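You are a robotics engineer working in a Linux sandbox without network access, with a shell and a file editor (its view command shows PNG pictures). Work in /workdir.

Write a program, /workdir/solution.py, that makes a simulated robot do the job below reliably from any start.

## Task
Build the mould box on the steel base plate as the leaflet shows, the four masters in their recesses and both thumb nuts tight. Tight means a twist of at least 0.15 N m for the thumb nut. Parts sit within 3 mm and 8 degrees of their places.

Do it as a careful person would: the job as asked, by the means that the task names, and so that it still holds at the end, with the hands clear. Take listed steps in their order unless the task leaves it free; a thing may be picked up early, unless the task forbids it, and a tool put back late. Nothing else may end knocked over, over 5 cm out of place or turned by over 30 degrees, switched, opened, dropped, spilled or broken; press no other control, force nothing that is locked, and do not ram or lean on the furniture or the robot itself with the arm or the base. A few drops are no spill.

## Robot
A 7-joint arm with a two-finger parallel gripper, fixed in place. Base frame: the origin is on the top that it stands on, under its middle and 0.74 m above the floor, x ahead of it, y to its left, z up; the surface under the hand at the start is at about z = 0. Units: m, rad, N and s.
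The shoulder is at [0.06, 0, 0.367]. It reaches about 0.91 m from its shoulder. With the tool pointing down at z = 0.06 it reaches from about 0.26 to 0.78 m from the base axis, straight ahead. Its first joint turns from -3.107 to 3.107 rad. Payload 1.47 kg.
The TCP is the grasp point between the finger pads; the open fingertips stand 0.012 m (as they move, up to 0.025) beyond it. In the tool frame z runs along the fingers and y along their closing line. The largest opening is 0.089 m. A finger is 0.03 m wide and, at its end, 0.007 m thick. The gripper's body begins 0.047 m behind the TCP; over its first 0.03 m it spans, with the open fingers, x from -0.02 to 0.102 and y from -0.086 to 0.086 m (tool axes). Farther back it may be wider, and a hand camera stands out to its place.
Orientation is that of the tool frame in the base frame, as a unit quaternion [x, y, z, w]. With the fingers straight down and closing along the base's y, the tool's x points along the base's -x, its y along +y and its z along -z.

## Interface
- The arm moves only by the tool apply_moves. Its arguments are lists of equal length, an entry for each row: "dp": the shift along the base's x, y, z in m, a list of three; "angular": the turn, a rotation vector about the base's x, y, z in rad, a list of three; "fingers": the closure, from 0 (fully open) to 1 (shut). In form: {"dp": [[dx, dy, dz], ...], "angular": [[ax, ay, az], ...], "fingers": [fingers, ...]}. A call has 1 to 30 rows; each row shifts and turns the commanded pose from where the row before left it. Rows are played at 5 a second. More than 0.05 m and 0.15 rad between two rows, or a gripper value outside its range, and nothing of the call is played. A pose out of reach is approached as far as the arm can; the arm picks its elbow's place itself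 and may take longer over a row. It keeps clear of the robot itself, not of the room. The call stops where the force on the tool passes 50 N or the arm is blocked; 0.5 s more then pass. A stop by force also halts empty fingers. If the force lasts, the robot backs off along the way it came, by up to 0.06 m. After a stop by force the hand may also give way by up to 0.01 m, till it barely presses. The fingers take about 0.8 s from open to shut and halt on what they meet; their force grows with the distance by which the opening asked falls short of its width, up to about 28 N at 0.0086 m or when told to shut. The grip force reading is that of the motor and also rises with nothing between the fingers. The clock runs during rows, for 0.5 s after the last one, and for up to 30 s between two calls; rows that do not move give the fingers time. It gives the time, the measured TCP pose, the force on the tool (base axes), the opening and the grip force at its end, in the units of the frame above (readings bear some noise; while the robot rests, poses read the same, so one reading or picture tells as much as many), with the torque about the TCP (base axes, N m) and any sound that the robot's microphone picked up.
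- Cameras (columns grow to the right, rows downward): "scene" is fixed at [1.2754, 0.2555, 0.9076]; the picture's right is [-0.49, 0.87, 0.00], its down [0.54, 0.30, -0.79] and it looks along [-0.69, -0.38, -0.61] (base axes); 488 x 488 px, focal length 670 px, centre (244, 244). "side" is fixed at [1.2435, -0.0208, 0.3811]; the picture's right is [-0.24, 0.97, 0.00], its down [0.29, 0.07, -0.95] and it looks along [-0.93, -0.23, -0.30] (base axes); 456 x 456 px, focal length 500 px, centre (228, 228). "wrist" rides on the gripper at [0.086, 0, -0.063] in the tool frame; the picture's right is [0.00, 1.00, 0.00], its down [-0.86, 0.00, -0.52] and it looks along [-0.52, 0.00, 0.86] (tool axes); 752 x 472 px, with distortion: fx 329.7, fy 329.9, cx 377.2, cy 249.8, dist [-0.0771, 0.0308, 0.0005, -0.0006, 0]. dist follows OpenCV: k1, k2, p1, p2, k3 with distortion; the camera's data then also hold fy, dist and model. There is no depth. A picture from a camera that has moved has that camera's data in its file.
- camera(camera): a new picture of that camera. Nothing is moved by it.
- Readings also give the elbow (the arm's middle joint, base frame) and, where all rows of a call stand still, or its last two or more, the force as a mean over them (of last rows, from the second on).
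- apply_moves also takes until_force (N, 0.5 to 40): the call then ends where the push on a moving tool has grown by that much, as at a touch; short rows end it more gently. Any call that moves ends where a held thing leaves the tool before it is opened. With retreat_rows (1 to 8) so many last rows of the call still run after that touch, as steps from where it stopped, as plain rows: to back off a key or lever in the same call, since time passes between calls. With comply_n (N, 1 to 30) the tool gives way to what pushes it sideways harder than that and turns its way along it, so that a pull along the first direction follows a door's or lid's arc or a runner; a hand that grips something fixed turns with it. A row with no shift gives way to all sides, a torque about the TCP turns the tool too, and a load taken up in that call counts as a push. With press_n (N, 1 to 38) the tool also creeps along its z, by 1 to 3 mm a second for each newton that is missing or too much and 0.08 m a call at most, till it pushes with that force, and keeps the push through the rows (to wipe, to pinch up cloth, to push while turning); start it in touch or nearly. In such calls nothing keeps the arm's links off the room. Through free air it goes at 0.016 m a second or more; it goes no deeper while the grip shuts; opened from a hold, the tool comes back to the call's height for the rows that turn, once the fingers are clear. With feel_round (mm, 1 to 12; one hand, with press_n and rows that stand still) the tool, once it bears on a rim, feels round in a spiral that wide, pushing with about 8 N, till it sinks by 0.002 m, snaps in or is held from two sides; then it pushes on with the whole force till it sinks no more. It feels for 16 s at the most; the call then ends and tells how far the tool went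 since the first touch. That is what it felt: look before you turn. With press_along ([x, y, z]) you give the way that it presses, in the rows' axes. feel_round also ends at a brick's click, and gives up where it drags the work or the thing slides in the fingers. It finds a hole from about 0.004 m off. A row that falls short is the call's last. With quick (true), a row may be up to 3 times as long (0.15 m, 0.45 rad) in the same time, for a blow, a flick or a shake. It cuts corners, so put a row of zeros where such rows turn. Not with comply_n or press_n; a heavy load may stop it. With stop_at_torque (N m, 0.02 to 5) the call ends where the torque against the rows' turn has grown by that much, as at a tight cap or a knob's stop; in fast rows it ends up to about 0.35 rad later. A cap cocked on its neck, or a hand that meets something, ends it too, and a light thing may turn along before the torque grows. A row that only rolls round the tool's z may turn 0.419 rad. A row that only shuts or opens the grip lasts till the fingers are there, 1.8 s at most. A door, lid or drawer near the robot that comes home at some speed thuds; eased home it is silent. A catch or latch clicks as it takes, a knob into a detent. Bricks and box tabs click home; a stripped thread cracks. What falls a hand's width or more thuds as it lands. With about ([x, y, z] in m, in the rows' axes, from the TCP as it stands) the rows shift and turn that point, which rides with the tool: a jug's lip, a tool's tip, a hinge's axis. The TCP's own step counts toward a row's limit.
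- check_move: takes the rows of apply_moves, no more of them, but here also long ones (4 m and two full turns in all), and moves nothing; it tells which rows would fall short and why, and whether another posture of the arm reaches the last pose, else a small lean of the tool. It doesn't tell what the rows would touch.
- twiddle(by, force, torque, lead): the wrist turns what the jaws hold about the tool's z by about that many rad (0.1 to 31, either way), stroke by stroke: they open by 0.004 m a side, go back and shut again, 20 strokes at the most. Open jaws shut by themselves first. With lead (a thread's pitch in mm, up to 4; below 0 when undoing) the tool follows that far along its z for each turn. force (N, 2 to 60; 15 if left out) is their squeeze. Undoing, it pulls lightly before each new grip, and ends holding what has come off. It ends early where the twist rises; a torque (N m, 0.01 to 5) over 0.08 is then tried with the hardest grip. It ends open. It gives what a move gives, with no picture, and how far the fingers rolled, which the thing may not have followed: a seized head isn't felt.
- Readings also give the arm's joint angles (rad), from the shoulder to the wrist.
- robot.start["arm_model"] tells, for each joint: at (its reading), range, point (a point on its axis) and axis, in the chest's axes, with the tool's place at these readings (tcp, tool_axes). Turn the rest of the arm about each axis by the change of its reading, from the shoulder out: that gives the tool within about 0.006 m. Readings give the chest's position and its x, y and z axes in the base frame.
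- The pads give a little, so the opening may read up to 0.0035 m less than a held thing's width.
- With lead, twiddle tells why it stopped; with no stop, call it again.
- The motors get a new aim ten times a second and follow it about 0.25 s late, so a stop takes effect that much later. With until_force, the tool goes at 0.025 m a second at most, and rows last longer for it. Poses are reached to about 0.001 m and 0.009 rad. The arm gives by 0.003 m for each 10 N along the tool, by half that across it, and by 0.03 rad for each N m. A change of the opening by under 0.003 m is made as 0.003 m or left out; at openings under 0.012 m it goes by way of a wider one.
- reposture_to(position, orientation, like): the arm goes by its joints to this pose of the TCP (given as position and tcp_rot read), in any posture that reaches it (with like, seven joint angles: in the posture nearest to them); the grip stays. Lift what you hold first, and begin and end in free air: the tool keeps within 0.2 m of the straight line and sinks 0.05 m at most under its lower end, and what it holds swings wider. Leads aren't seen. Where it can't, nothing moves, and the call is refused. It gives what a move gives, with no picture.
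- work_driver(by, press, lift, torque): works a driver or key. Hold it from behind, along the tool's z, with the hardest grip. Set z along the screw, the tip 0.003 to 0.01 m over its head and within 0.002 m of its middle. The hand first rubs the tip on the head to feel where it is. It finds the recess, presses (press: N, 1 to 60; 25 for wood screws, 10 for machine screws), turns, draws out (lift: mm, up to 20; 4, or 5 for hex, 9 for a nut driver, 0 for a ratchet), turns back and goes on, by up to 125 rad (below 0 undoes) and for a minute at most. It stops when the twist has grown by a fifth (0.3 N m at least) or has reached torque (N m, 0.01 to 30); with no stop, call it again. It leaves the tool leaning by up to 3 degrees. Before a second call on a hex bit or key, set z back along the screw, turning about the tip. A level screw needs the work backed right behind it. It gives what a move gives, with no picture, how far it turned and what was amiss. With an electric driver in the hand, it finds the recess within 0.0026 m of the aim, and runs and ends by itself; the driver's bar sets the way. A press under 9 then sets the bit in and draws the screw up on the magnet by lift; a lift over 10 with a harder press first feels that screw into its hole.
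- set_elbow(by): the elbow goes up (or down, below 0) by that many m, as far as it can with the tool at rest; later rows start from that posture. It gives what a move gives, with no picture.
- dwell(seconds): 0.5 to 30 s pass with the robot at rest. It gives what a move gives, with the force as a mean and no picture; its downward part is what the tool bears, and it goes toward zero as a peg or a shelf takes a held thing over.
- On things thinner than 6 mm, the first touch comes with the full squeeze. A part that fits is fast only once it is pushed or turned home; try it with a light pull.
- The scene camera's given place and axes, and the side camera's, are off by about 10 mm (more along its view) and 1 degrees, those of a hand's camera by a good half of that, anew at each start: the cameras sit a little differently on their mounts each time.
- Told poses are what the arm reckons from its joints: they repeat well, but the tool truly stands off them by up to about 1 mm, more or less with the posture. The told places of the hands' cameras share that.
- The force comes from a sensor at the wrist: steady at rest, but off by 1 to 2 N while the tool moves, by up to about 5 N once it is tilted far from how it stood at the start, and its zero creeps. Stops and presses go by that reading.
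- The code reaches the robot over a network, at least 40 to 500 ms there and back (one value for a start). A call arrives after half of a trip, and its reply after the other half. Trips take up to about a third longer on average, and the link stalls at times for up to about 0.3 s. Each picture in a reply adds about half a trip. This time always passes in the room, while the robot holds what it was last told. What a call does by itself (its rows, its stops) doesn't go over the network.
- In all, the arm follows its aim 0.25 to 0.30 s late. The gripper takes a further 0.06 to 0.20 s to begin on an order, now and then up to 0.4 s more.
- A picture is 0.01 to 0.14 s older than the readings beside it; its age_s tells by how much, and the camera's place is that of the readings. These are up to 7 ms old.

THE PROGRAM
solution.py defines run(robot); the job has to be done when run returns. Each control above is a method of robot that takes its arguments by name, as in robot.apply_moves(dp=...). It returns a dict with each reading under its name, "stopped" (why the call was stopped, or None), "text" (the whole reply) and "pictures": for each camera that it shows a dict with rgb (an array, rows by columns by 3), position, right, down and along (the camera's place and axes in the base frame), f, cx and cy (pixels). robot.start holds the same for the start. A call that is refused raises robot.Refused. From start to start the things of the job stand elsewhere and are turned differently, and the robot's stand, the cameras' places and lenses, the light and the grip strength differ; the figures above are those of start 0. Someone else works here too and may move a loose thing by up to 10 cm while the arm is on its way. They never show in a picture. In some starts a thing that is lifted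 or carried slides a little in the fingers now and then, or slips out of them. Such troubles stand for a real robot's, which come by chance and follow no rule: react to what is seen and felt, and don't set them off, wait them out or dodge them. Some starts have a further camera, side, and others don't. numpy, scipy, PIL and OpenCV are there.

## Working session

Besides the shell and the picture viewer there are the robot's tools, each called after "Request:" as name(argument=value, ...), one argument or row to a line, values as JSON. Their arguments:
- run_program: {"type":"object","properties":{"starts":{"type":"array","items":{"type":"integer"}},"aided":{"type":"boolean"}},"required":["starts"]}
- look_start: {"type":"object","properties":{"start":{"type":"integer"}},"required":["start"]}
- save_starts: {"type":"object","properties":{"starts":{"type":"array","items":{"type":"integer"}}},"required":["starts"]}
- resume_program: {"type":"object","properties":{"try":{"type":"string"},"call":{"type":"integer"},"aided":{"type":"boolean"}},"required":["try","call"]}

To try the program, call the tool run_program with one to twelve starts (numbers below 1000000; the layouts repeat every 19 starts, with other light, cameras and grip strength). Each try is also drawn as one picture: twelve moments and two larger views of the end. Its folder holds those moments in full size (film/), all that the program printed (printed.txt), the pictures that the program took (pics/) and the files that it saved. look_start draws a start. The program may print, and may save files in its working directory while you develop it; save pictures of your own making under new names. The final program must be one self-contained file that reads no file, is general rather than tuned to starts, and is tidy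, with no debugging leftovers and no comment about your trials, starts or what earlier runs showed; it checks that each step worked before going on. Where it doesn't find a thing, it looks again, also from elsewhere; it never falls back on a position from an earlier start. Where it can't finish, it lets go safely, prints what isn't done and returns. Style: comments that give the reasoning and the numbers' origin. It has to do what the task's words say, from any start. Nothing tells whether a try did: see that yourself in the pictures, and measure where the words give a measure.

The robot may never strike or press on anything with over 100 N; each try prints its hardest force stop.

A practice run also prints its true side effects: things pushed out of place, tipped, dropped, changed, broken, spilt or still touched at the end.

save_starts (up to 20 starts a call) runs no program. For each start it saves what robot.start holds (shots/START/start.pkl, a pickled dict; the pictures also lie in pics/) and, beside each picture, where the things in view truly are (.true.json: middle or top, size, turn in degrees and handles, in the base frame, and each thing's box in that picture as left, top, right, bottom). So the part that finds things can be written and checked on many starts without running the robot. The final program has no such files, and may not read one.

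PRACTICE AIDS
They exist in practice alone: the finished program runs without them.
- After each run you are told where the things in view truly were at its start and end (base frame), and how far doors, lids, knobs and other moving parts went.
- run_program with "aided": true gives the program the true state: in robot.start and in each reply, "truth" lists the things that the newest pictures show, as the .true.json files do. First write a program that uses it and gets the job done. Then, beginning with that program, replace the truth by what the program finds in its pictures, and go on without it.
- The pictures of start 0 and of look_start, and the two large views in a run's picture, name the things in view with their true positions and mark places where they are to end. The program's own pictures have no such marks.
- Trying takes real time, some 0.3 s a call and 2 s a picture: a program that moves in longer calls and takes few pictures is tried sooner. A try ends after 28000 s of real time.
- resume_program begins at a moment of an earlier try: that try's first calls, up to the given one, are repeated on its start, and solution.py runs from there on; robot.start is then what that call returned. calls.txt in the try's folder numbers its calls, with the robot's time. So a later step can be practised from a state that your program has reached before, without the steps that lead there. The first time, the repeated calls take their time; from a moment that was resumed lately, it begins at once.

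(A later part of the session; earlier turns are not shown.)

```bash
cd /workdir; cat src/a_geometry.py src/c_arm.py
```

```text
"""Builds the mould box: masters, corner posts, walls, clamp frame, thumb nuts.

Everything is found with the hand camera, by fitting the parts' known edges to its pictures. The
camera is first calibrated on the base plate. A part is looked at before it is taken, measured again
in the fingers over its place, set down by touch, and looked at once more where it sits.

Lengths are in mm and angles in rad; poses are 4 x 4 matrices in the robot's base frame.
"""
from contextlib import suppress
from functools import cached_property, lru_cache, partial
from itertools import islice, product

import cv2
import numpy as np
from scipy.ndimage import map_coordinates
from scipy.optimize import least_squares
from scipy.spatial.transform import Rotation

PI = np.pi
DEG = PI / 180


class Setback(Exception):
    """A step went wrong in a way that a fresh attempt may mend."""


class Slip(Setback):
    """The held part has left the fingers."""


class Impasse(Exception):
    """The job cannot go on."""


# ------------------------------------------------------------------------------------------ poses

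def rigid(rotation, position):
    pose = np.eye(4)
    pose[:3, :3], pose[:3, 3] = rotation, position
    return pose


def twist(six):
    """The pose made of a shift (three numbers) and a rotation vector (three more)."""
    return rigid(cv2.Rodrigues(np.array(six[3:], float))[0], six[:3])


def at(x=0.0, y=0.0, z=0.0, yaw=0.0):
    return twist([x, y, z, 0, 0, yaw])


def downward(position, heading, lean=0.0):
    """A tool pose, fingers down, the camera on the side of `heading`; the fingers lean towards it."""
    return at(*position, heading) @ twist([0, 0, 0, PI, 0, 0]) @ twist([0, 0, 0, 0, lean, 0])


def inv(pose):
    return rigid(pose[:3, :3].T, -pose[:3, :3].T @ pose[:3, 3])


def move(pose, points):
    return np.asarray(points, float) @ pose[:3, :3].T + pose[:3, 3]


def raised(pose, by):
    return at(z=by) @ pose


def rotvec(pose):
    return Rotation.from_matrix(pose[:3, :3]).as_rotvec()


def yaw_of(pose):
    return np.arctan2(pose[1, 0], pose[0, 0])


def tilt_of(pose):
    return np.arccos(np.clip(pose[2, 2], -1, 1))


def wrap(angle, period=2 * PI):
    return (angle + period / 2) % period - period / 2


def apart(a, b):
    """The distance between two poses, seen from above."""
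    return np.linalg.norm(a[:2, 3] - b[:2, 3])


def blend(a, b, share):
    turn = twist([0, 0, 0, *(rotvec(b @ inv(a)) * share)])
    return rigid(turn[:3, :3] @ a[:3, :3], a[:3, 3] + (b[:3, 3] - a[:3, 3]) * share)


# ----------------------------------------------------------------------------------------- shapes
# An outline is a function (x, y) -> signed distance, below zero inside.

def disc(radius, cx=0.0, cy=0.0):
    return lambda x, y: np.hypot(x - cx, y - cy) - radius


def box(half_x, half_y, cx=0.0, cy=0.0, corner=0.0):
    def outline(x, y):
        u, v = abs(x - cx) - half_x + corner, abs(y - cy) - half_y + corner
        return np.hypot(np.maximum(u, 0), np.maximum(v, 0)) + np.minimum(np.maximum(u, v), 0) - corner
    return outline


def taper(big, small):
    """The hull of two discs, each given as (radius, x, y)."""
    (r0, x0, y0), (r1, x1, y1) = big, small
    length = np.hypot(x1 - x0, y1 - y0)
    dx, dy, slope = (x1 - x0) / length, (y1 - y0) / length, (r0 - r1) / length

    def outline(x, y):
        u, v = (x - x0) * dx + (y - y0) * dy, abs((y - y0) * dx - (x - x0) * dy)
        nearest = np.clip(u - v * slope / np.sqrt(1 - slope ** 2), 0, length)
        return np.hypot(u - nearest, v) - (r0 - slope * nearest)
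    return outline


def hexagon(half_flats):
    return lambda x, y: np.maximum(abs(y), abs(x) * np.sqrt(0.75) + abs(y) / 2) - half_flats


def union(*outlines):
    return lambda x, y: np.minimum.reduce([outline(x, y) for outline in outlines])


def cut(outline, *holes):
    return lambda x, y: np.maximum(outline(x, y), -union(*holes)(x, y))


def grown(outline, by, cx=0.0, cy=0.0):
    return lambda x, y: outline(x - cx, y - cy) - by


def trace(outline, half, spacing):
    """Points along an outline and their outward normals; corners have none and are left out."""
    def normals(p, step):
        x, y = p.T
        n = np.column_stack([outline(x + step, y) - outline(x - step, y),
                             outline(x, y + step) - outline(x, y - step)])
        return n / (np.linalg.norm(n, axis=1, keepdims=True) + 1e-9)

    cell, origin = 0.2, -np.array(half) - 2
    x, y = np.meshgrid(*(np.arange(o, -o, cell) for o in origin))
    loops = cv2.findContours((outline(x, y) < 0).astype(np.uint8), cv2.RETR_LIST, cv2.CHAIN_APPROX_NONE)[0]
    points = np.vstack([loop[::round(spacing / cell), 0] for loop in loops]) * cell + origin
    points -= normals(points, 0.02) * outline(*points.T)[:, None]
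    normal = normals(points, 0.02)
    along = normal[:, ::-1] * [-0.6, 0.6]
    straight = np.maximum(abs(outline(*(points + along).T)), abs(outline(*(points - along).T))) < 0.12
    return points[straight], normal[straight]


class Prism:
    """An outline drawn up from z = 0 to `height`; `half` is half its extent in x and y."""

    def __init__(self, outline, half, height):
        self.outline, self.half, self.height = outline, half, height

    def distance(self, points):
        side = self.outline(points[..., 0], points[..., 1])
        end = abs(points[..., 2] - self.height / 2) - self.height / 2
        return np.hypot(np.maximum(side, 0), np.maximum(end, 0)) + np.minimum(np.maximum(side, end), 0)

    def hides(self, points, eye):
        """Which lines of sight pass through the prism (all in its own frame)."""
        ray = eye - points + 1e-9
        low = (np.array([-self.half[0], -self.half[1], 0]) - points) / ray
        high = (np.array([*self.half, self.height]) - points) / ray
        enter, leave = np.minimum(low, high).max(1).clip(0), np.maximum(low, high).min(1).clip(None, 1)
        hit = enter < leave
        share = np.linspace(enter[hit], leave[hit], 24)[..., None]
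        hit[hit] = self.distance(points[hit] + ray[hit] * share).min(0, initial=1) < -0.15
        return hit


def block(x0, x1, y0, y1, z0, z1):
    """A box as a solid: a prism with its pose."""
    half = abs(x1 - x0) / 2, abs(y1 - y0) / 2
    return Prism(box(*half), half, z1 - z0), at((x0 + x1) / 2, (y0 + y1) / 2, z0)


def carried(pose, solids):
    return [(prism, pose @ own) for prism, own in solids]


class Kind(Prism):
    """A kind of part: its shape, its looks and how it may be gripped.

    colour: hue in degrees, its tolerance and the least saturation; None for black or bare metal.
    period: the turn after which it looks the same; 0 for a round part.
    grips: (x, y, closing direction, width) in the part's frame.
    tip: how high over the part's underside the fingertips end.
    mirror: the direction of the line about which it can be turned over and stay the same, if any.
    """

    def __init__(self, name, outline, half, height, colour=None, period=2 * PI, grips=(), tip=0.0,
                 mirror=0.0, bevel=0.0, corners=(), spacing=1.2):
        super().__init__(outline, half, height)
        self.name, self.colour, self.period, self.grips, self.tip = name, colour, period, grips, tip
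        self.mirror, self.bevel, self.corners = mirror, bevel, corners
        self.rim, self.normal = trace(outline, half, spacing)
        self.face, self.middle = outline, at(z=height / 2)

    def topside(self, pose):
        """The same lie of the part, told with its top upwards if its two ends are alike."""
        if self.mirror is None or pose[2, 2] >= 0:
            return pose
        return pose @ twist([0, 0, self.height, PI * np.cos(self.mirror), PI * np.sin(self.mirror), 0])

    @cached_property
    def surface(self):
        """Points strewn over the part, about its middle, and their normals, as long as their share of its area."""
        (x, y), top = self.half, self.height
        grid = np.mgrid[-x - 1:x + 1.1, -y - 1:y + 1.1, -1:top + 1.1].reshape(3, -1).T + 0.2
        shell = grid[abs(self.distance(grid)) < 0.5]
        points = np.random.default_rng(0).permutation(shell)[:300]
        normals = np.column_stack([self.distance(points + d) - self.distance(points - d) for d in 0.5 * np.eye(3)])
        return points - [0, 0, top / 2], normals * len(shell) / len(points)

    def edges(self, eye):
        """Points on the edges that show from `eye`, and the edges' directions (in the part's frame)."""
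        outward = ((eye[:2] - self.rim) * self.normal).sum(1)
        tangent = np.column_stack([-self.normal[:, 1], self.normal[:, 0], np.zeros(len(outward))])
        points, along, bare = [], [], []
        for level, up in ((self.height, 1), (0, -1)):
            # A bevel has two edges close together; only the one that makes the silhouette is sure.
            rise = up * (eye[2] - level)
            side, slope, end = outward > 0, outward + rise > 0, rise > 0
            for inset, drop, shown in ((1, 0, slope != end), (0, 1, slope != side), (0.5, 0.5, side & end & self.sharp)):
                rim = (self.rim - self.normal * inset * self.bevel)[shown]
                points.append(np.column_stack([rim, np.full(len(rim), level - up * drop * self.bevel)]))
                along.append(tangent[shown])
                bare += [end] * len(rim)
        uprights = np.array([(x, y, z) for x, y in self.corners
                             for z in np.arange(2, self.height - 1, 2.0)]).reshape(-1, 3)
        points, along = np.vstack([*points, uprights]), np.vstack([*along, np.tile([0, 0, 1], (len(uprights), 1))])
        shown = np.array(bare + [False] * len(uprights), bool)
        shown[~shown] = ~self.hides(points[~shown], eye)
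        return points[shown], along[shown]

    @property
    def sharp(self):
        return self.bevel < 0.6


# The parts' sizes were measured in close pictures of the hand camera. The masters are drawn as they
# lie in the plate, seen as in the leaflet's view from above: x to the right, the red mark at -y.
ALL_ROUND = np.arange(0, PI, 15 * DEG)
HEXAGON = Kind('hexagon master', hexagon(11.7), (13.5, 11.7), 12, (49, 14, 0.62), 60 * DEG,
               [(0, 0, a * DEG, 23.4) for a in (30, 90, 150)], tip=3.8, bevel=1.2)
TEARDROP = Kind('teardrop master', taper((10.45, 4, 0), (1.2, -13.3, 0)), (14.5, 10.5), 12, (140, 25, 0.42),
                2 * PI, [(3.5, 0, a * DEG, 21) for a in (58, 75, 90, 105, 122)], tip=3.8, bevel=1.2)
HEART = Kind('heart master', union(*(taper((7, x, 4.3), (1.1, 0, -10.5)) for x in (-5.5, 5.5))),
             (12.6, 11.7), 12, (279, 26, 0.4), 2 * PI,
             [(0, 3, 0, 25), (0, 0, PI / 2, 23), (-2.5, 1.6, -42 * DEG, 22), (2.5, 1.6, 42 * DEG, 22)],
             tip=3.8, mirror=PI / 2, bevel=1.2)
RING = Kind('ring master', cut(disc(12.5), disc(5)), (12.5, 12.5), 12, (337, 18, 0.4), 0,
            [(0, 0, a, 25) for a in ALL_ROUND], tip=3.8, bevel=1.2)
POST = Kind('corner post', cut(box(10, 10), box(5.1, 2.5, -10, 0), box(2.5, 5.1, 0, -10)), (10, 10), 44,
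            None, 2 * PI, [(0, 0, a, 20) for a in (0, PI / 2)], tip=22, mirror=PI / 4, bevel=1.2,
            corners=[(x, y) for x in (-10, 10) for y in (-10, 10)]
            + [(-10, -2.5), (-10, 2.5), (-2.5, -10), (2.5, -10)], spacing=0.8)


class Nut(Kind):
    """The thumb nut: a knurled head, 10 mm high, on a narrower neck."""

    def __init__(self):
        head, neck = (Kind('tier', cut(disc(radius), disc(3.25)), (radius, radius), height, bevel=0.2)
                      for radius, height in ((11.8, 10), (7.6, 5)))
        super().__init__('thumb nut', head.outline, (12.5, 12.5), 15, (42, 14, 0.6), 0,
                         [(0, 0, a, 24.5) for a in ALL_ROUND], tip=3, mirror=None)
        self.tiers = [(head, np.array([0, 0, 5])), (neck, np.zeros(3))]

    def distance(self, points):
        return np.minimum(*(tier.distance(points - foot) for tier, foot in self.tiers))

    def edges(self, eye):
        edges = [np.add(tier.edges(eye - foot), [[foot], [0 * foot]]) for tier, foot in self.tiers]
        points, along = np.hstack(edges)
        shown = ~self.hides(points, eye)
        return points[shown], along[shown]


NUT = Nut()


def wall(name, half, colour, offsets):
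    """A wall. Its ends are short but alone tell where it is lengthwise, so they get many points."""
    kind = Kind(name, box(half, 2), (half, 2), 36, colour, PI, [(x, 0, PI / 2, 4) for x in offsets], tip=20, bevel=1.2,
                corners=[(x, y) for x in (-half, half) for y in (-2, 2)], spacing=half / 25)
    ends = np.array([(x, y) for x in (-half, half) for y in np.linspace(-1, 1, 14)])
    kind.rim, kind.normal = np.vstack([kind.rim, ends]), np.vstack([kind.normal, ends * [1 / half, 0]])
    kind.flat = Kind(name, box(half, 18), (half, 18), 4, colour, PI, spacing=2)  # the same wall, lying
    return kind


# A short wall is taken off its middle, so that the opening finger's rib passes beside the stud.
LONG_WALL = wall('long wall', 51.5, (216, 16, 0.55), [0])
SHORT_WALL = wall('short wall', 37.5, (25, 11, 0.72), [-14, 14])
STUD_X = 83.0
FRAME = Kind('clamp frame', cut(union(box(67, 53, corner=4), box(94, 12, corner=9)), box(52, 38.2),
                                disc(4, -STUD_X), disc(4, STUD_X)), (94, 53), 8, None, PI,
             [(0, y, PI / 2, 15) for y in (-45.5, 45.5)], tip=1, bevel=0.8, spacing=2)

# The rack that the walls come in: they stand in its four grooves, on a floor 6 mm high.
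GROOVES, RACK_FLOOR = (-45, -15, 15, 45), 6.0


class Rack(Kind):
    def __init__(self):
        super().__init__('rack', cut(box(56, 58), *(box(60, 2.5, 0, y) for y in GROOVES)), (56, 58), 15,
                         (28, 14, 0.35), PI, spacing=3)
        self.floor = Prism(box(*self.half), self.half, RACK_FLOOR)

    def distance(self, points):
        return np.minimum(super().distance(points), self.floor.distance(points))


RACK = Rack()

# The plate: its top, the floors of its recesses and sockets, the studs' shoulders and their tips.
PLATE_TOP, RECESS_FLOOR, SOCKET_FLOOR, SHOULDER, STUD_TIP = 16.0, 13.0, 8.0, 52.0, 66.0
PLAY = 0.8  # what recesses, sockets and slots leave on each side
RECESSES = {HEXAGON: (23.5, 17), TEARDROP: (-23.5, -17), HEART: (23.5, -17), RING: (-23.5, 17)}
SOCKETS = [(57, 43), (-57, 43), (-57, -43), (57, -43)]


class Plate(Kind):
    """The base plate, known by the lines in its top: rim, sockets, recesses and red mark."""

    def __init__(self):
        super().__init__('base plate', box(96, 62, corner=6), (96, 62), PLATE_TOP, (358, 14, 0.35), spacing=4)
        self.face = box(30, 3, 0, -57.4)
        lines = [self.face, grown(self.outline, -0.5), disc(12.5 + PLAY, *RECESSES[RING])]
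        lines += [grown(kind.outline, PLAY, *RECESSES[kind]) for kind in (HEXAGON, TEARDROP, HEART)]
        lines += [box(10 + PLAY, 10 + PLAY, *xy) for xy in SOCKETS]
        self.rim, self.normal = map(np.vstack, zip(*(trace(line, self.half, 2.4) for line in lines)))
        self.studs = [(Prism(disc(radius), (radius, radius), top), at(x))
                      for x in (-STUD_X, STUD_X) for radius, top in ((7.5, SHOULDER), (3, STUD_TIP))]

    def edges(self, eye):
        points = np.column_stack([self.rim, np.full(len(self.rim), PLATE_TOP)])
        along = np.column_stack([-self.normal[:, 1], self.normal[:, 0], np.zeros(len(points))])
        shown = ~hidden(points, eye, self.studs)
        return points[shown], along[shown]


PLATE = Plate()


# ---------------------------------------------------------------------------------------- gripper

FULL_OPENING = 89.4  # the opening is this times (1 - closure), by the gripper's readings


def tip_reach(width):
    """How far the fingertips stand beyond the TCP. They swing on 55 mm links (fitted to touches)."""
    return np.sqrt(55 ** 2 - (width / 2 - 9) ** 2) - 30


def finger_boxes(width):
    """The fingers in the tool's frame: the 7 mm blade, the narrow rib behind it, the knuckle, the link."""
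    tip, pad = tip_reach(width), width / 2
    return [(-half, half, side * pad, side * (pad + thick), tip - top, tip - end)
            for half, thick, end, top in ((15.5, 7, 0, 38), (7, 13.5, 7.3, 38), (15.5, 19, 36, 50), (15.5, 36, 50, 75))
            for side in (-1, 1)]


# The rest of the hand, a little larger than it is: the body, the camera, the box on the far side.
BODY_BOXES = [(-42, 42, -68, 68, -200, -47), (42, 112, -32, 32, -130, -42), (-80, -42, -35, 35, -150, -75)]


def skin(boxes, spacing):
    """Points on the surfaces of boxes."""
    clouds = []
    for bounds in boxes:
        pairs = np.reshape(bounds, (3, 2))
        axes = [np.linspace(a, b, int(abs(b - a) / spacing) + 2) for a, b in pairs]
        grid = np.stack(np.meshgrid(*axes), -1).reshape(-1, 3)
        clouds.append(grid[((grid == pairs[:, 0]) | (grid == pairs[:, 1])).any(1)])
    return np.vstack(clouds)


@lru_cache
def hand_points(width, spacing=5):
    return np.vstack([skin(finger_boxes(width), spacing), skin(BODY_BOXES, 25)])


# -------------------------------------------------------------------------------------------- arm

class Arm:
    """The robot's controls in mm, with the commanded tool pose kept in `pose`."""

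    def __init__(self, robot):
        self.robot, self.reading = robot, robot.start
        model, chest = robot.start['arm_model'], np.array(robot.start['chest position'])
        self.zero, self.axes, self.limits = (np.array(model[key]) for key in ('at', 'axis', 'range'))
        self.pivots = (np.array(model['point']) + chest) * 1000
        self.rest = rigid(Rotation.from_matrix(np.transpose(model['tool_axes'])).as_matrix(),
                          (np.array(model['tcp']) + chest) * 1000)
        self.shoulder = self.pivots[0, :2]
        self.pose = self.measured()
        self.closure = 1 - self.width / FULL_OPENING
        self.mount, self.holding = np.eye(4), False
        self.seat = inv(self.pose) @ camera_pose(robot.start['pictures']['wrist'])

    @property
    def width(self):
        return self.reading['gripper_width'] * 1000

    @property
    def swivel(self):
        """How far the upper arm is turned about itself; 0 with the elbow straight up."""
        return self.reading['joint angles'][2]

    def measured(self):
        return rigid(Rotation.from_quat(self.reading['tcp_rot']).as_matrix(),
                     np.array(self.reading['position']) * 1000)

    def polar(self, pose):
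        """A pose's distance and bearing from the shoulder."""
        x, y = pose[:2, 3] - self.shoulder
        return np.hypot(x, y), np.arctan2(y, x)

    def wrist(self, pose):
        """How far the camera is turned from facing away from the base; the last joint ends near half a turn."""
        return wrap(yaw_of(pose) - self.polar(pose)[1])

    def forward(self, joints):
        """The tool's pose at these joint angles, and its Jacobian."""
        chain, axes, pivots = np.eye(4), [], []
        for axis, pivot, angle in zip(self.axes, self.pivots, joints - self.zero):
            axes.append(chain[:3, :3] @ axis)
            pivots.append(move(chain, pivot))
            turn = cv2.Rodrigues(axis * angle)[0]
            chain = chain @ rigid(turn, pivot - turn @ pivot)
        tool = chain @ self.rest
        return tool, np.hstack([np.cross(axes, tool[:3, 3] - np.array(pivots)), axes]).T

    def posture(self, pose):
        """Joint angles for a pose with the elbow straight up, or None where that is out of reach.

        One posture throughout keeps the elbow off the leaflets and the arm's own errors alike. It
        stays 0.1 rad off the joints' ends, and the elbow (joint 4) stays short of stretched out.
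        """
        bearing = self.polar(pose)[1]
        joints = np.array([bearing, 0.5, 0, 2.0, 0, 0.64, -self.wrist(pose)])
        low, high = self.limits[:, 0] + 0.1, self.limits[:, 1] - 0.1
        low[3] = 0.62
        scale, stiffness = np.array([1, 1, 1, 200, 200, 200]), np.array([1, 1, 400, 1, 25, 1, 1]) * 16
        for _ in range(30):
            tool, jacobian = self.forward(joints)
            error = np.r_[pose[:3, 3] - tool[:3, 3], rotvec(pose @ inv(tool))] * scale
            if np.linalg.norm(error) < 0.5:
                return joints
            jacobian *= scale[:, None]
            step = np.linalg.solve(jacobian.T @ jacobian + np.diag(stiffness), jacobian.T @ error)
            joints = np.clip(joints + step * min(1, 0.4 / abs(step).max()), low, high)
        return None

    def call(self, control, goal=None, **arguments):
        """Works a control that should end at `goal`. Gives the reason if it stopped early, else None."""
        try:
            self.reading = getattr(self.robot, control)(**arguments)
        except self.robot.Refused as refusal:
            raise Setback(f'the arm refused a move ({refusal})') from None
        self.pose = self.measured() if self.reading['stopped'] or goal is None else goal
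        if self.holding and self.width < 2:  # half of the thinnest part
            self.holding = False
            raise Slip('the part slipped out of the fingers')
        return self.reading['stopped']

    def follow(self, poses, **options):
        """Plays a row for each pose."""
        for first in range(0, len(poses), 30):
            chain = [self.pose, *poses[first:first + 30]]
            pairs = list(zip(chain, chain[1:]))
            stop = self.call('apply_moves', chain[-1], fingers=[self.closure] * len(pairs),
                             dp=[((b[:3, 3] - a[:3, 3]) / 1000).tolist() for a, b in pairs],
                             angular=[rotvec(b @ inv(a)).tolist() for a, b in pairs], **options)
            if stop:
                return stop
        return None

    def line(self, goal, step=25.0, **options):
        return self.follow(segment(self.pose, goal, step), **options)

    def settle(self, way):
        """Goes to the end of a way by the joints: turns the wrist fast, and undoes the elbow's drift over rows."""
        goal = way[-1]
        if self.posture(goal) is None:
            return self.follow(way)
        # While the elbow swings back, the tool sags: by 30 mm over 1 rad, and by 50 mm at the most.
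        if abs(self.swivel) > 0.4 and self.posture(raised(goal, 50)) is not None:
            return self.line(raised(self.pose, 50)) or self.reposture(raised(goal, 50)) or self.line(goal)
        return self.reposture(goal)

    def reposture(self, goal):
        return self.call('reposture_to', goal, position=(goal[:3, 3] / 1000).tolist(), like=self.posture(goal).tolist(),
                         orientation=Rotation.from_matrix(goal[:3, :3]).as_quat().tolist())

    def fingers(self, width):
        """Opens or shuts the fingers, and waits until they are there."""
        self.closure, self.holding = float(np.clip(1 - width / FULL_OPENING, 0, 1)), False
        self.follow([self.pose] * 3)

    def look(self):
        picture = self.robot.camera(camera='wrist')['pictures']['wrist']
        return View(picture, self.mount, self.seat, self.width)


def segment(start, goal, step):
    """Poses along a straight line, at most `step` mm and 0.1 rad apart."""
    count = int(max(np.linalg.norm(goal[:3, 3] - start[:3, 3]) / step,
                    np.linalg.norm(rotvec(goal @ inv(start))) / 0.1) + 0.999) or 1
    return [blend(start, goal, (k + 1) / count) for k in range(count)]
```

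```bash
cd /workdir; cat src/b_vision.py
```

```text
# ----------------------------------------------------------------------------------------- vision

def hidden(points, eye, solids):
    hit = np.zeros(len(points), bool)
    for prism, pose in solids:
        back = inv(pose)
        hit |= prism.hides(move(back, points), move(back, eye))
    return hit


def camera_pose(picture):
    axes = np.column_stack([picture['right'], picture['down'], picture['along']])
    return rigid(Rotation.from_matrix(axes).as_matrix(), np.array(picture['position']) * 1000)


class View:
    """A picture of the hand camera. `mount` corrects the told pose; `seat` is that pose in the tool."""

    def __init__(self, picture, mount, seat, width):
        self.picture, self.told = picture, camera_pose(picture)
        self.pose, self.tool = self.told @ mount, self.told @ inv(seat)
        self.image = cv2.GaussianBlur(picture['rgb'].astype(np.float32), (0, 0), 0.7)
        self.fingers = carried(self.tool, [block(*bounds) for bounds in finger_boxes(width)])
        self.free = np.zeros(self.image.shape[:2], np.uint8)
        self.free[3:-3, 3:-3] = 1
        for bounds in finger_boxes(width):
            outline = self.project(move(self.tool, skin([bounds], 10)))
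            cv2.fillConvexPoly(self.free, cv2.convexHull(outline.astype(np.int32)), 0)

    def project(self, points, pose=None):
        """Pixel positions, with the lens's distortion; what is far out of sight lands far outside."""
        p = move(inv(self.pose if pose is None else pose), points)
        depth = np.maximum(p[..., 2], 0.4 * np.hypot(p[..., 0], p[..., 1]) + 1e-6)
        x, y, lens = p[..., 0] / depth, p[..., 1] / depth, self.picture
        k1, k2, p1, p2, k3 = lens.get('dist', (0, 0, 0, 0, 0))
        r = x * x + y * y
        radial = 1 + r * (k1 + r * (k2 + r * k3))
        u = (x * radial + 2 * p1 * x * y + p2 * (r + 2 * x * x)) * lens['f'] + lens['cx']
        v = (y * radial + p1 * (r + 2 * y * y) + 2 * p2 * x * y) * lens.get('fy', lens['f']) + lens['cy']
        return np.stack([u, v], -1) - 0.5

    def sample(self, pixels, image=None, mode=cv2.INTER_LINEAR):
        pixels = pixels.astype(np.float32)
        return cv2.remap(self.image if image is None else image, pixels[..., 0], pixels[..., 1], mode)

    def inside(self, pixels):
        return ((pixels > 4) & (pixels < np.array(self.free.shape[::-1]) - 5)).all(-1)

    def redraw(self, plane):
        """The picture on a level grid of points: its colours, its gradients' products and its worth.

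        It is worth most where it is seen from straight above, and nothing behind the fingers.
        """
        pixels = self.project(plane)
        rgb = self.sample(pixels)
        soft = cv2.GaussianBlur(np.sqrt(rgb + 8), (0, 0), 0.8)
        gx, gy = (cv2.Sobel(soft, cv2.CV_32F, *order, scale=0.125) for order in ((1, 0), (0, 1)))
        sight = self.pose[:3, 3] - plane
        steep = np.clip(sight[..., 2] / np.linalg.norm(sight, axis=2), 0, 1) ** 3
        free = cv2.erode(self.sample(pixels, self.free, cv2.INTER_NEAREST), np.ones((5, 5)))
        return rgb, ((gx * gx).sum(2), (gx * gy).sum(2), (gy * gy).sum(2)), free * steep

    def edge_points(self, kind, pose, solids):
        """The points of a part's edges that this view shows, and the edges' directions."""
        eye = self.pose[:3, 3]
        points, along = kind.edges(move(inv(pose), eye))
        placed = move(pose, points)
        shown = self.inside(self.project(placed))
        shown[shown] = ~hidden(placed[shown], eye, [*self.fingers, *solids])
        return points[shown], along[shown]

    def find_edges(self, points, along, reach):
        """Looks across expected edges, `reach` px to each side, for the picture's own edges.

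        Gives the expected pixels, the normals, the offsets found and their strength from 0 to 1.
        """
        pixels = self.project(points)
        tangent = self.project(points + 0.1 * along) - pixels
        tangent /= np.linalg.norm(tangent, axis=1, keepdims=True) + 1e-9
        normal = tangent[:, ::-1] * [1, -1]
        steps = np.arange(-reach - 1, reach + 1.01, 0.5)
        line = pixels[:, None] + normal[:, None] * steps[:, None]
        profile = sum(self.sample(line + k * tangent[:, None], mode=cv2.INTER_CUBIC) for k in (-1.5, 0, 1.5)) / 3
        slope, steps = np.linalg.norm(profile[:, 2:] - profile[:, :-2], axis=2), steps[1:-1]
        # The same contrast is fewer grey levels in the dark, so the measure of strength scales along.
        strength = slope / (slope + 3 + 0.06 * profile[:, 1:-1].max(2))
        peak = (slope[:, 1:-1] >= slope[:, :-2]) & (slope[:, 1:-1] > slope[:, 2:])
        merit = peak * strength[:, 1:-1] * np.exp(-0.5 * (steps[1:-1] / reach) ** 2)
        row, best = np.arange(len(points)), merit.argmax(1) + 1
        a, b, c = (slope[row, best + k] for k in (-1, 0, 1))
        offset = steps[best] + np.clip(0.25 * (a - c) / np.minimum(a - 2 * b + c, -1e-6), -0.5, 0.5)
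        return pixels, normal, offset, strength[row, best] * (merit.max(1) > 0)


def colour_match(kind, rgb, paled=1.0):
    """How well each pixel has the kind's colour, or that share of its saturation, from 0 to 1."""
    hue, saturation, value = cv2.split(cv2.cvtColor(np.clip(rgb / 255, 0, 1).astype(np.float32), cv2.COLOR_RGB2HSV))
    if kind is POST:
        return np.clip((0.42 - value) / 0.12, 0, 1)
    if kind.colour is None:
        return np.clip((0.2 - saturation) / 0.08, 0, 1)
    own, tolerance, least = kind.colour
    return np.clip(2 - 2 * abs(wrap(hue - own, 360)) / (1.5 * tolerance), 0, 1) \
        * np.clip((saturation - least * paled) / 0.12 + 0.5, 0, 1)


def search(kind, views, centre, half, cell, yaws=None, count=1):
    """The likeliest poses of a part that stands on `centre`'s plane, within `half` (x, y) of it.

    Each view is redrawn from above in the plane of the part's top, where that top has its true
    outline whatever the viewpoint. The outline is then slid over the mean of the views' edge
    directions and colours, so that glare and shadows, which differ between views, count little.
    """
    size = int(np.hypot(*kind.half) / cell) + 2
    xs, ys = (np.arange(-int(h / cell) - size, int(h / cell) + size + 1) * cell for h in half)
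    x, y = np.meshgrid(xs, ys)
    plane = move(centre, np.stack([x, y, np.full_like(x, kind.height - kind.bevel / 2)], -1))
    field, weights = np.zeros((*x.shape, 3), np.float32), np.full((*x.shape, 1), 0.02, np.float32)
    for view in views:
        rgb, (xx, xy, yy), weight = view.redraw(plane)
        power = xx + yy + 0.25 ** 2
        field += weight[..., None] * np.dstack([(xx - yy) / power, 2 * xy / power, colour_match(kind, rgb)])
        weights += weight[..., None]
    field /= weights

    if yaws is None:
        yaws = np.arange(0, kind.period or 1e-3, min(8 * DEG, 2 * cell / np.hypot(*kind.half)))
    u, v = np.meshgrid(*[np.arange(-size, size + 1) * cell] * 2)
    best, best_yaw = -np.inf, 0
    for yaw in yaws:
        c, s = np.cos(yaw), np.sin(yaw)
        rim = (kind.rim - kind.normal * kind.bevel / 2) @ [[c, s], [-s, c]]
        column, row = np.round(rim / cell + size).astype(int).T
        angle = 2 * (np.arctan2(kind.normal[:, 1], kind.normal[:, 0]) + yaw)
        template = np.zeros((*u.shape, 3), np.float32)
        np.add.at(template, (row, column), np.column_stack([np.cos(angle), np.sin(angle), 0 * angle]) / len(rim))
        face = kind.face(c * u + s * v, c * v - s * u) < -0.5
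        template[..., 2] = 0.4 * face / face.sum()
        score = cv2.matchTemplate(field, template, cv2.TM_CCORR)
        best, best_yaw = np.maximum(best, score), np.where(score > best, yaw, best_yaw)

    found = []
    for _ in range(count):
        row, column = np.unravel_index(best.argmax(), best.shape)
        found.append((centre @ at(xs[column + size], ys[row + size], 0, best_yaw[row, column]), best[row, column]))
        dx, dy = np.meshgrid(xs[size:-size] - xs[column + size], ys[size:-size] - ys[row + size])
        c, s = np.cos(best_yaw[row, column]), np.sin(best_yaw[row, column])
        best[box(*kind.half)(c * dx + s * dy, c * dy - s * dx) < 6] = -1
    return found


def slot_turn(pose, views):
    """How far an upright post is turned from `pose`, in whole quarters. Only its slots tell."""
    (found, _), = search(POST, views, pose, (1, 1), 0.5, np.arange(4) * PI / 2)
    return round(yaw_of(inv(pose) @ found) / (PI / 2))


def colour_map(kind, view, others):
    """Speaks for (+1) and against (-1) the kind in each pixel; 0 on the fingers and on known look-alikes.

    Glare pales a part and its glossy faces mirror other things, so whatever stands out from the
    bench counts a little for it, if it has the hue or lies beside the full colour.
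    """
    ratio = np.log((view.image + 8) / (cv2.medianBlur(view.picture['rgb'], 161) + np.float32(8)))
    shade = -ratio.mean(2)  # up to 0.5 in mere shadows
    odd = np.clip(np.linalg.norm(ratio + shade[..., None], axis=2) / 0.1 + np.maximum(shade - 0.45, 0) / 0.15 - 1, 0, 1)
    if kind is POST:
        full = pale = np.clip((shade - 0.55) / 0.25, 0, 1) * np.clip((130 - view.image.max(2)) / 30, 0, 1)
    else:
        full, pale = (colour_match(kind, view.image, paled) for paled in (1, 0.45))
    full = cv2.morphologyEx(full, cv2.MORPH_CLOSE, np.ones((7, 7)))
    votes = (np.maximum(2 * full, 1.4 * odd * np.maximum(pale, cv2.dilate(full, np.ones((13, 13))))) - 1) * view.free
    for other, pose in others:
        outline = view.project(move(pose @ other.middle, other.surface[0]))
        cv2.fillConvexPoly(votes, cv2.convexHull(outline.astype(np.int32)), 0)
    return cv2.GaussianBlur(votes, (0, 0), 1)


def colour_blobs(views, maps, centre, half, count):
    """The points, up to 6 cm high, where all views show a patch of the colour amid other colours."""
    x, y = np.meshgrid(*(np.arange(-h, h, 2.0) for h in half))
    planes = [move(centre, np.stack([x, y, np.full_like(x, z)], -1)) for z in range(4, 60, 6)]
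    votes = [sum(view.sample(view.project(plane), votes) for view, votes in zip(views, maps)) for plane in planes]
    strength = np.array([cv2.GaussianBlur(v, (0, 0), 2.5) - cv2.GaussianBlur(v, (0, 0), 15) for v in votes])
    blobs = []
    for _ in range(count):
        blobs.append(np.array(planes)[np.unravel_index(strength.argmax(), strength.shape)])
        strength[:, np.linalg.norm((planes[0] - blobs[-1])[..., :2], axis=2) < 35] = -np.inf
    return blobs


def colour_fill(kind, views, maps, turns, places):
    """For poses of a part's middle: the votes within its silhouettes, and the silhouettes' area."""
    points, normals = (np.einsum('nij,kj->nki', turns, vectors, optimize=True) for vectors in kind.surface)
    filled, area = 0, 0
    for view, votes in zip(views, maps):
        sight = view.pose[:3, 3] - places.mean(0)
        shown = np.maximum(normals @ (sight / np.linalg.norm(sight)), 0)
        filled += (shown * view.sample(view.project(points + places[:, None]), votes)).sum(1)
        area += shown.sum(1)
    return filled, area


def tumble(kind, views, maps, spot):
    """How a part near `spot` may lie, any way round.

    Eight herds of poses are bred, each on its own, to cover the most of the colour and the least else.
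    """
    rng, size = np.random.default_rng(0), np.linalg.norm([*kind.half, kind.height / 2])
    turns, places = Rotation.random(1600, rng), spot + rng.normal(0, size / 3, (1600, 3)) * [1, 1, 0.3]
    for spread in np.geomspace(0.4, 0.03, 14):
        matrices = turns.as_matrix()
        places[:, 2] = np.maximum(places[:, 2], -(matrices[:, 2] @ kind.surface[0].T).min(1))
        filled, area = colour_fill(kind, views, maps, matrices, places)
        herds = np.arange(len(filled)).reshape(8, -1)
        best = np.take_along_axis(herds, np.argsort(-filled[herds])[:, :5], 1)
        found = [rigid(matrices[k], places[k]) @ inv(kind.middle) for k in best[:, 0] if filled[k] > 0.15 * area[k]]
        parents, change = np.tile(best, 14).ravel(), rng.normal(0, spread, (2, 8, 70, 3))
        change[:, :, :5] = 0
        turn, shift = change.reshape(2, -1, 3)
        turns, places = Rotation.from_rotvec(turn) * turns[parents], places[parents] + shift * size / 2
    return found


STANDING = (5, 5, 0.01, 1e-4, 1e-4, 0.2)  # how far a part on a level top may be from a guess


def fit(kind, pose, views, freedom=STANDING, solids=(), reaches=(4, 3, 2, 1.5), pivot=None):
    """Draws a part's edges onto those of the pictures. Gives its pose and the share of edges met.

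    `freedom` is the spread allowed along and about the axes of `pivot` (the part's own if None).
    """
    pivot = pose if pivot is None else pivot
    freedom, state, own = np.array(freedom, float), np.zeros(6), inv(pivot) @ pose
    nudges = np.diag([0.01] * 3 + [1e-4] * 3)
    met = np.zeros(1)
    for reach in reaches:
        now, slopes, gaps, weights = pivot @ twist(state) @ own, [], [], []
        for view in views:
            points, along = view.edge_points(kind, now, solids)
            if len(points):
                pixels, normal, offset, strength = view.find_edges(move(now, points), along @ now[:3, :3].T, reach)
                shifted = [view.project(move(pivot @ twist(state + d) @ own, points)) - pixels for d in nudges]
                slopes.append((np.array(shifted) * normal).sum(2).T / nudges.diagonal())
                gaps.append(offset)
                weights.append(strength)
        if not slopes:
            return pose, 0.0
        slopes, gaps, weights = np.vstack(slopes), np.concatenate(gaps), np.concatenate(weights)
        step = np.zeros(6)
        for scale in (reach, reach / 2, reach / 3, reach / 3):
            trust = weights / (1 + ((gaps - slopes @ step) / scale) ** 2)
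            step = np.linalg.solve(slopes.T * trust @ slopes + np.diag(freedom ** -2.0),
                                   slopes.T * trust @ gaps - state / freedom ** 2)
        state += step
        met = np.clip(2 * weights - 0.4, 0, 1) * np.exp(-0.5 * ((gaps - slopes @ step) / 0.8) ** 2)
    return pivot @ twist(state) @ own, met.sum() / max(len(met), 30)


AFLOAT = (8, 8, 8, 0.03, 0.03, 0.05)  # how far anything may seem off to a camera that is not calibrated


def sight_plate(view, guess, half):
    """Finds the plate before calibration, when it may seem up to 30 mm nearer or farther than it is."""
    tries = [search(PLATE, [view], raised(guess, rise), (half, half), 1.5, np.arange(-4, 4.1, 2) * DEG)[0]
             for rise in range(-30, 31, 5)]
    pose, score = max(tries, key=lambda found: found[1])
    pose, met = fit(PLATE, pose, [view], AFLOAT, reaches=(8, 6, 4, 3, 2, 1.5))
    red = colour_match(PLATE, view.sample(view.project(move(pose, [[(x, -57.4, PLATE_TOP) for x in range(-25, 26, 2)]]))))
    return pose, met + 0.05 * red.mean()


def solve_mount(sightings, plate):
    """The camera's correction and the plate's pose that best explain (view, seeming pose) pairs."""
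    points = PLATE.edges(np.array([0, 0, 500]))[0][::12]
    seen = [(view, view.project(move(pose, points))) for view, pose in sightings]

    def unpack(x):
        return twist([*x[:3], *x[3:6] / 100]), plate @ at(x[6], x[7], 0, x[8] / 100)

    def errors(x):
        mount, pose = unpack(x)
        gaps = [(view.project(move(pose, points), view.told @ mount) - pixels)[view.inside(pixels)].ravel()
                for view, pixels in seen]
        return np.concatenate([*gaps, 0.05 * x[:6]])

    solution = least_squares(errors, np.zeros(9), loss='soft_l1')
    print(f'mount {solution.x[:6].round(2)} plate {unpack(solution.x)[1][:2, 3].round(2)} rms {solution.fun.std():.2f}')  # DEBUG
    return unpack(solution.x)
```

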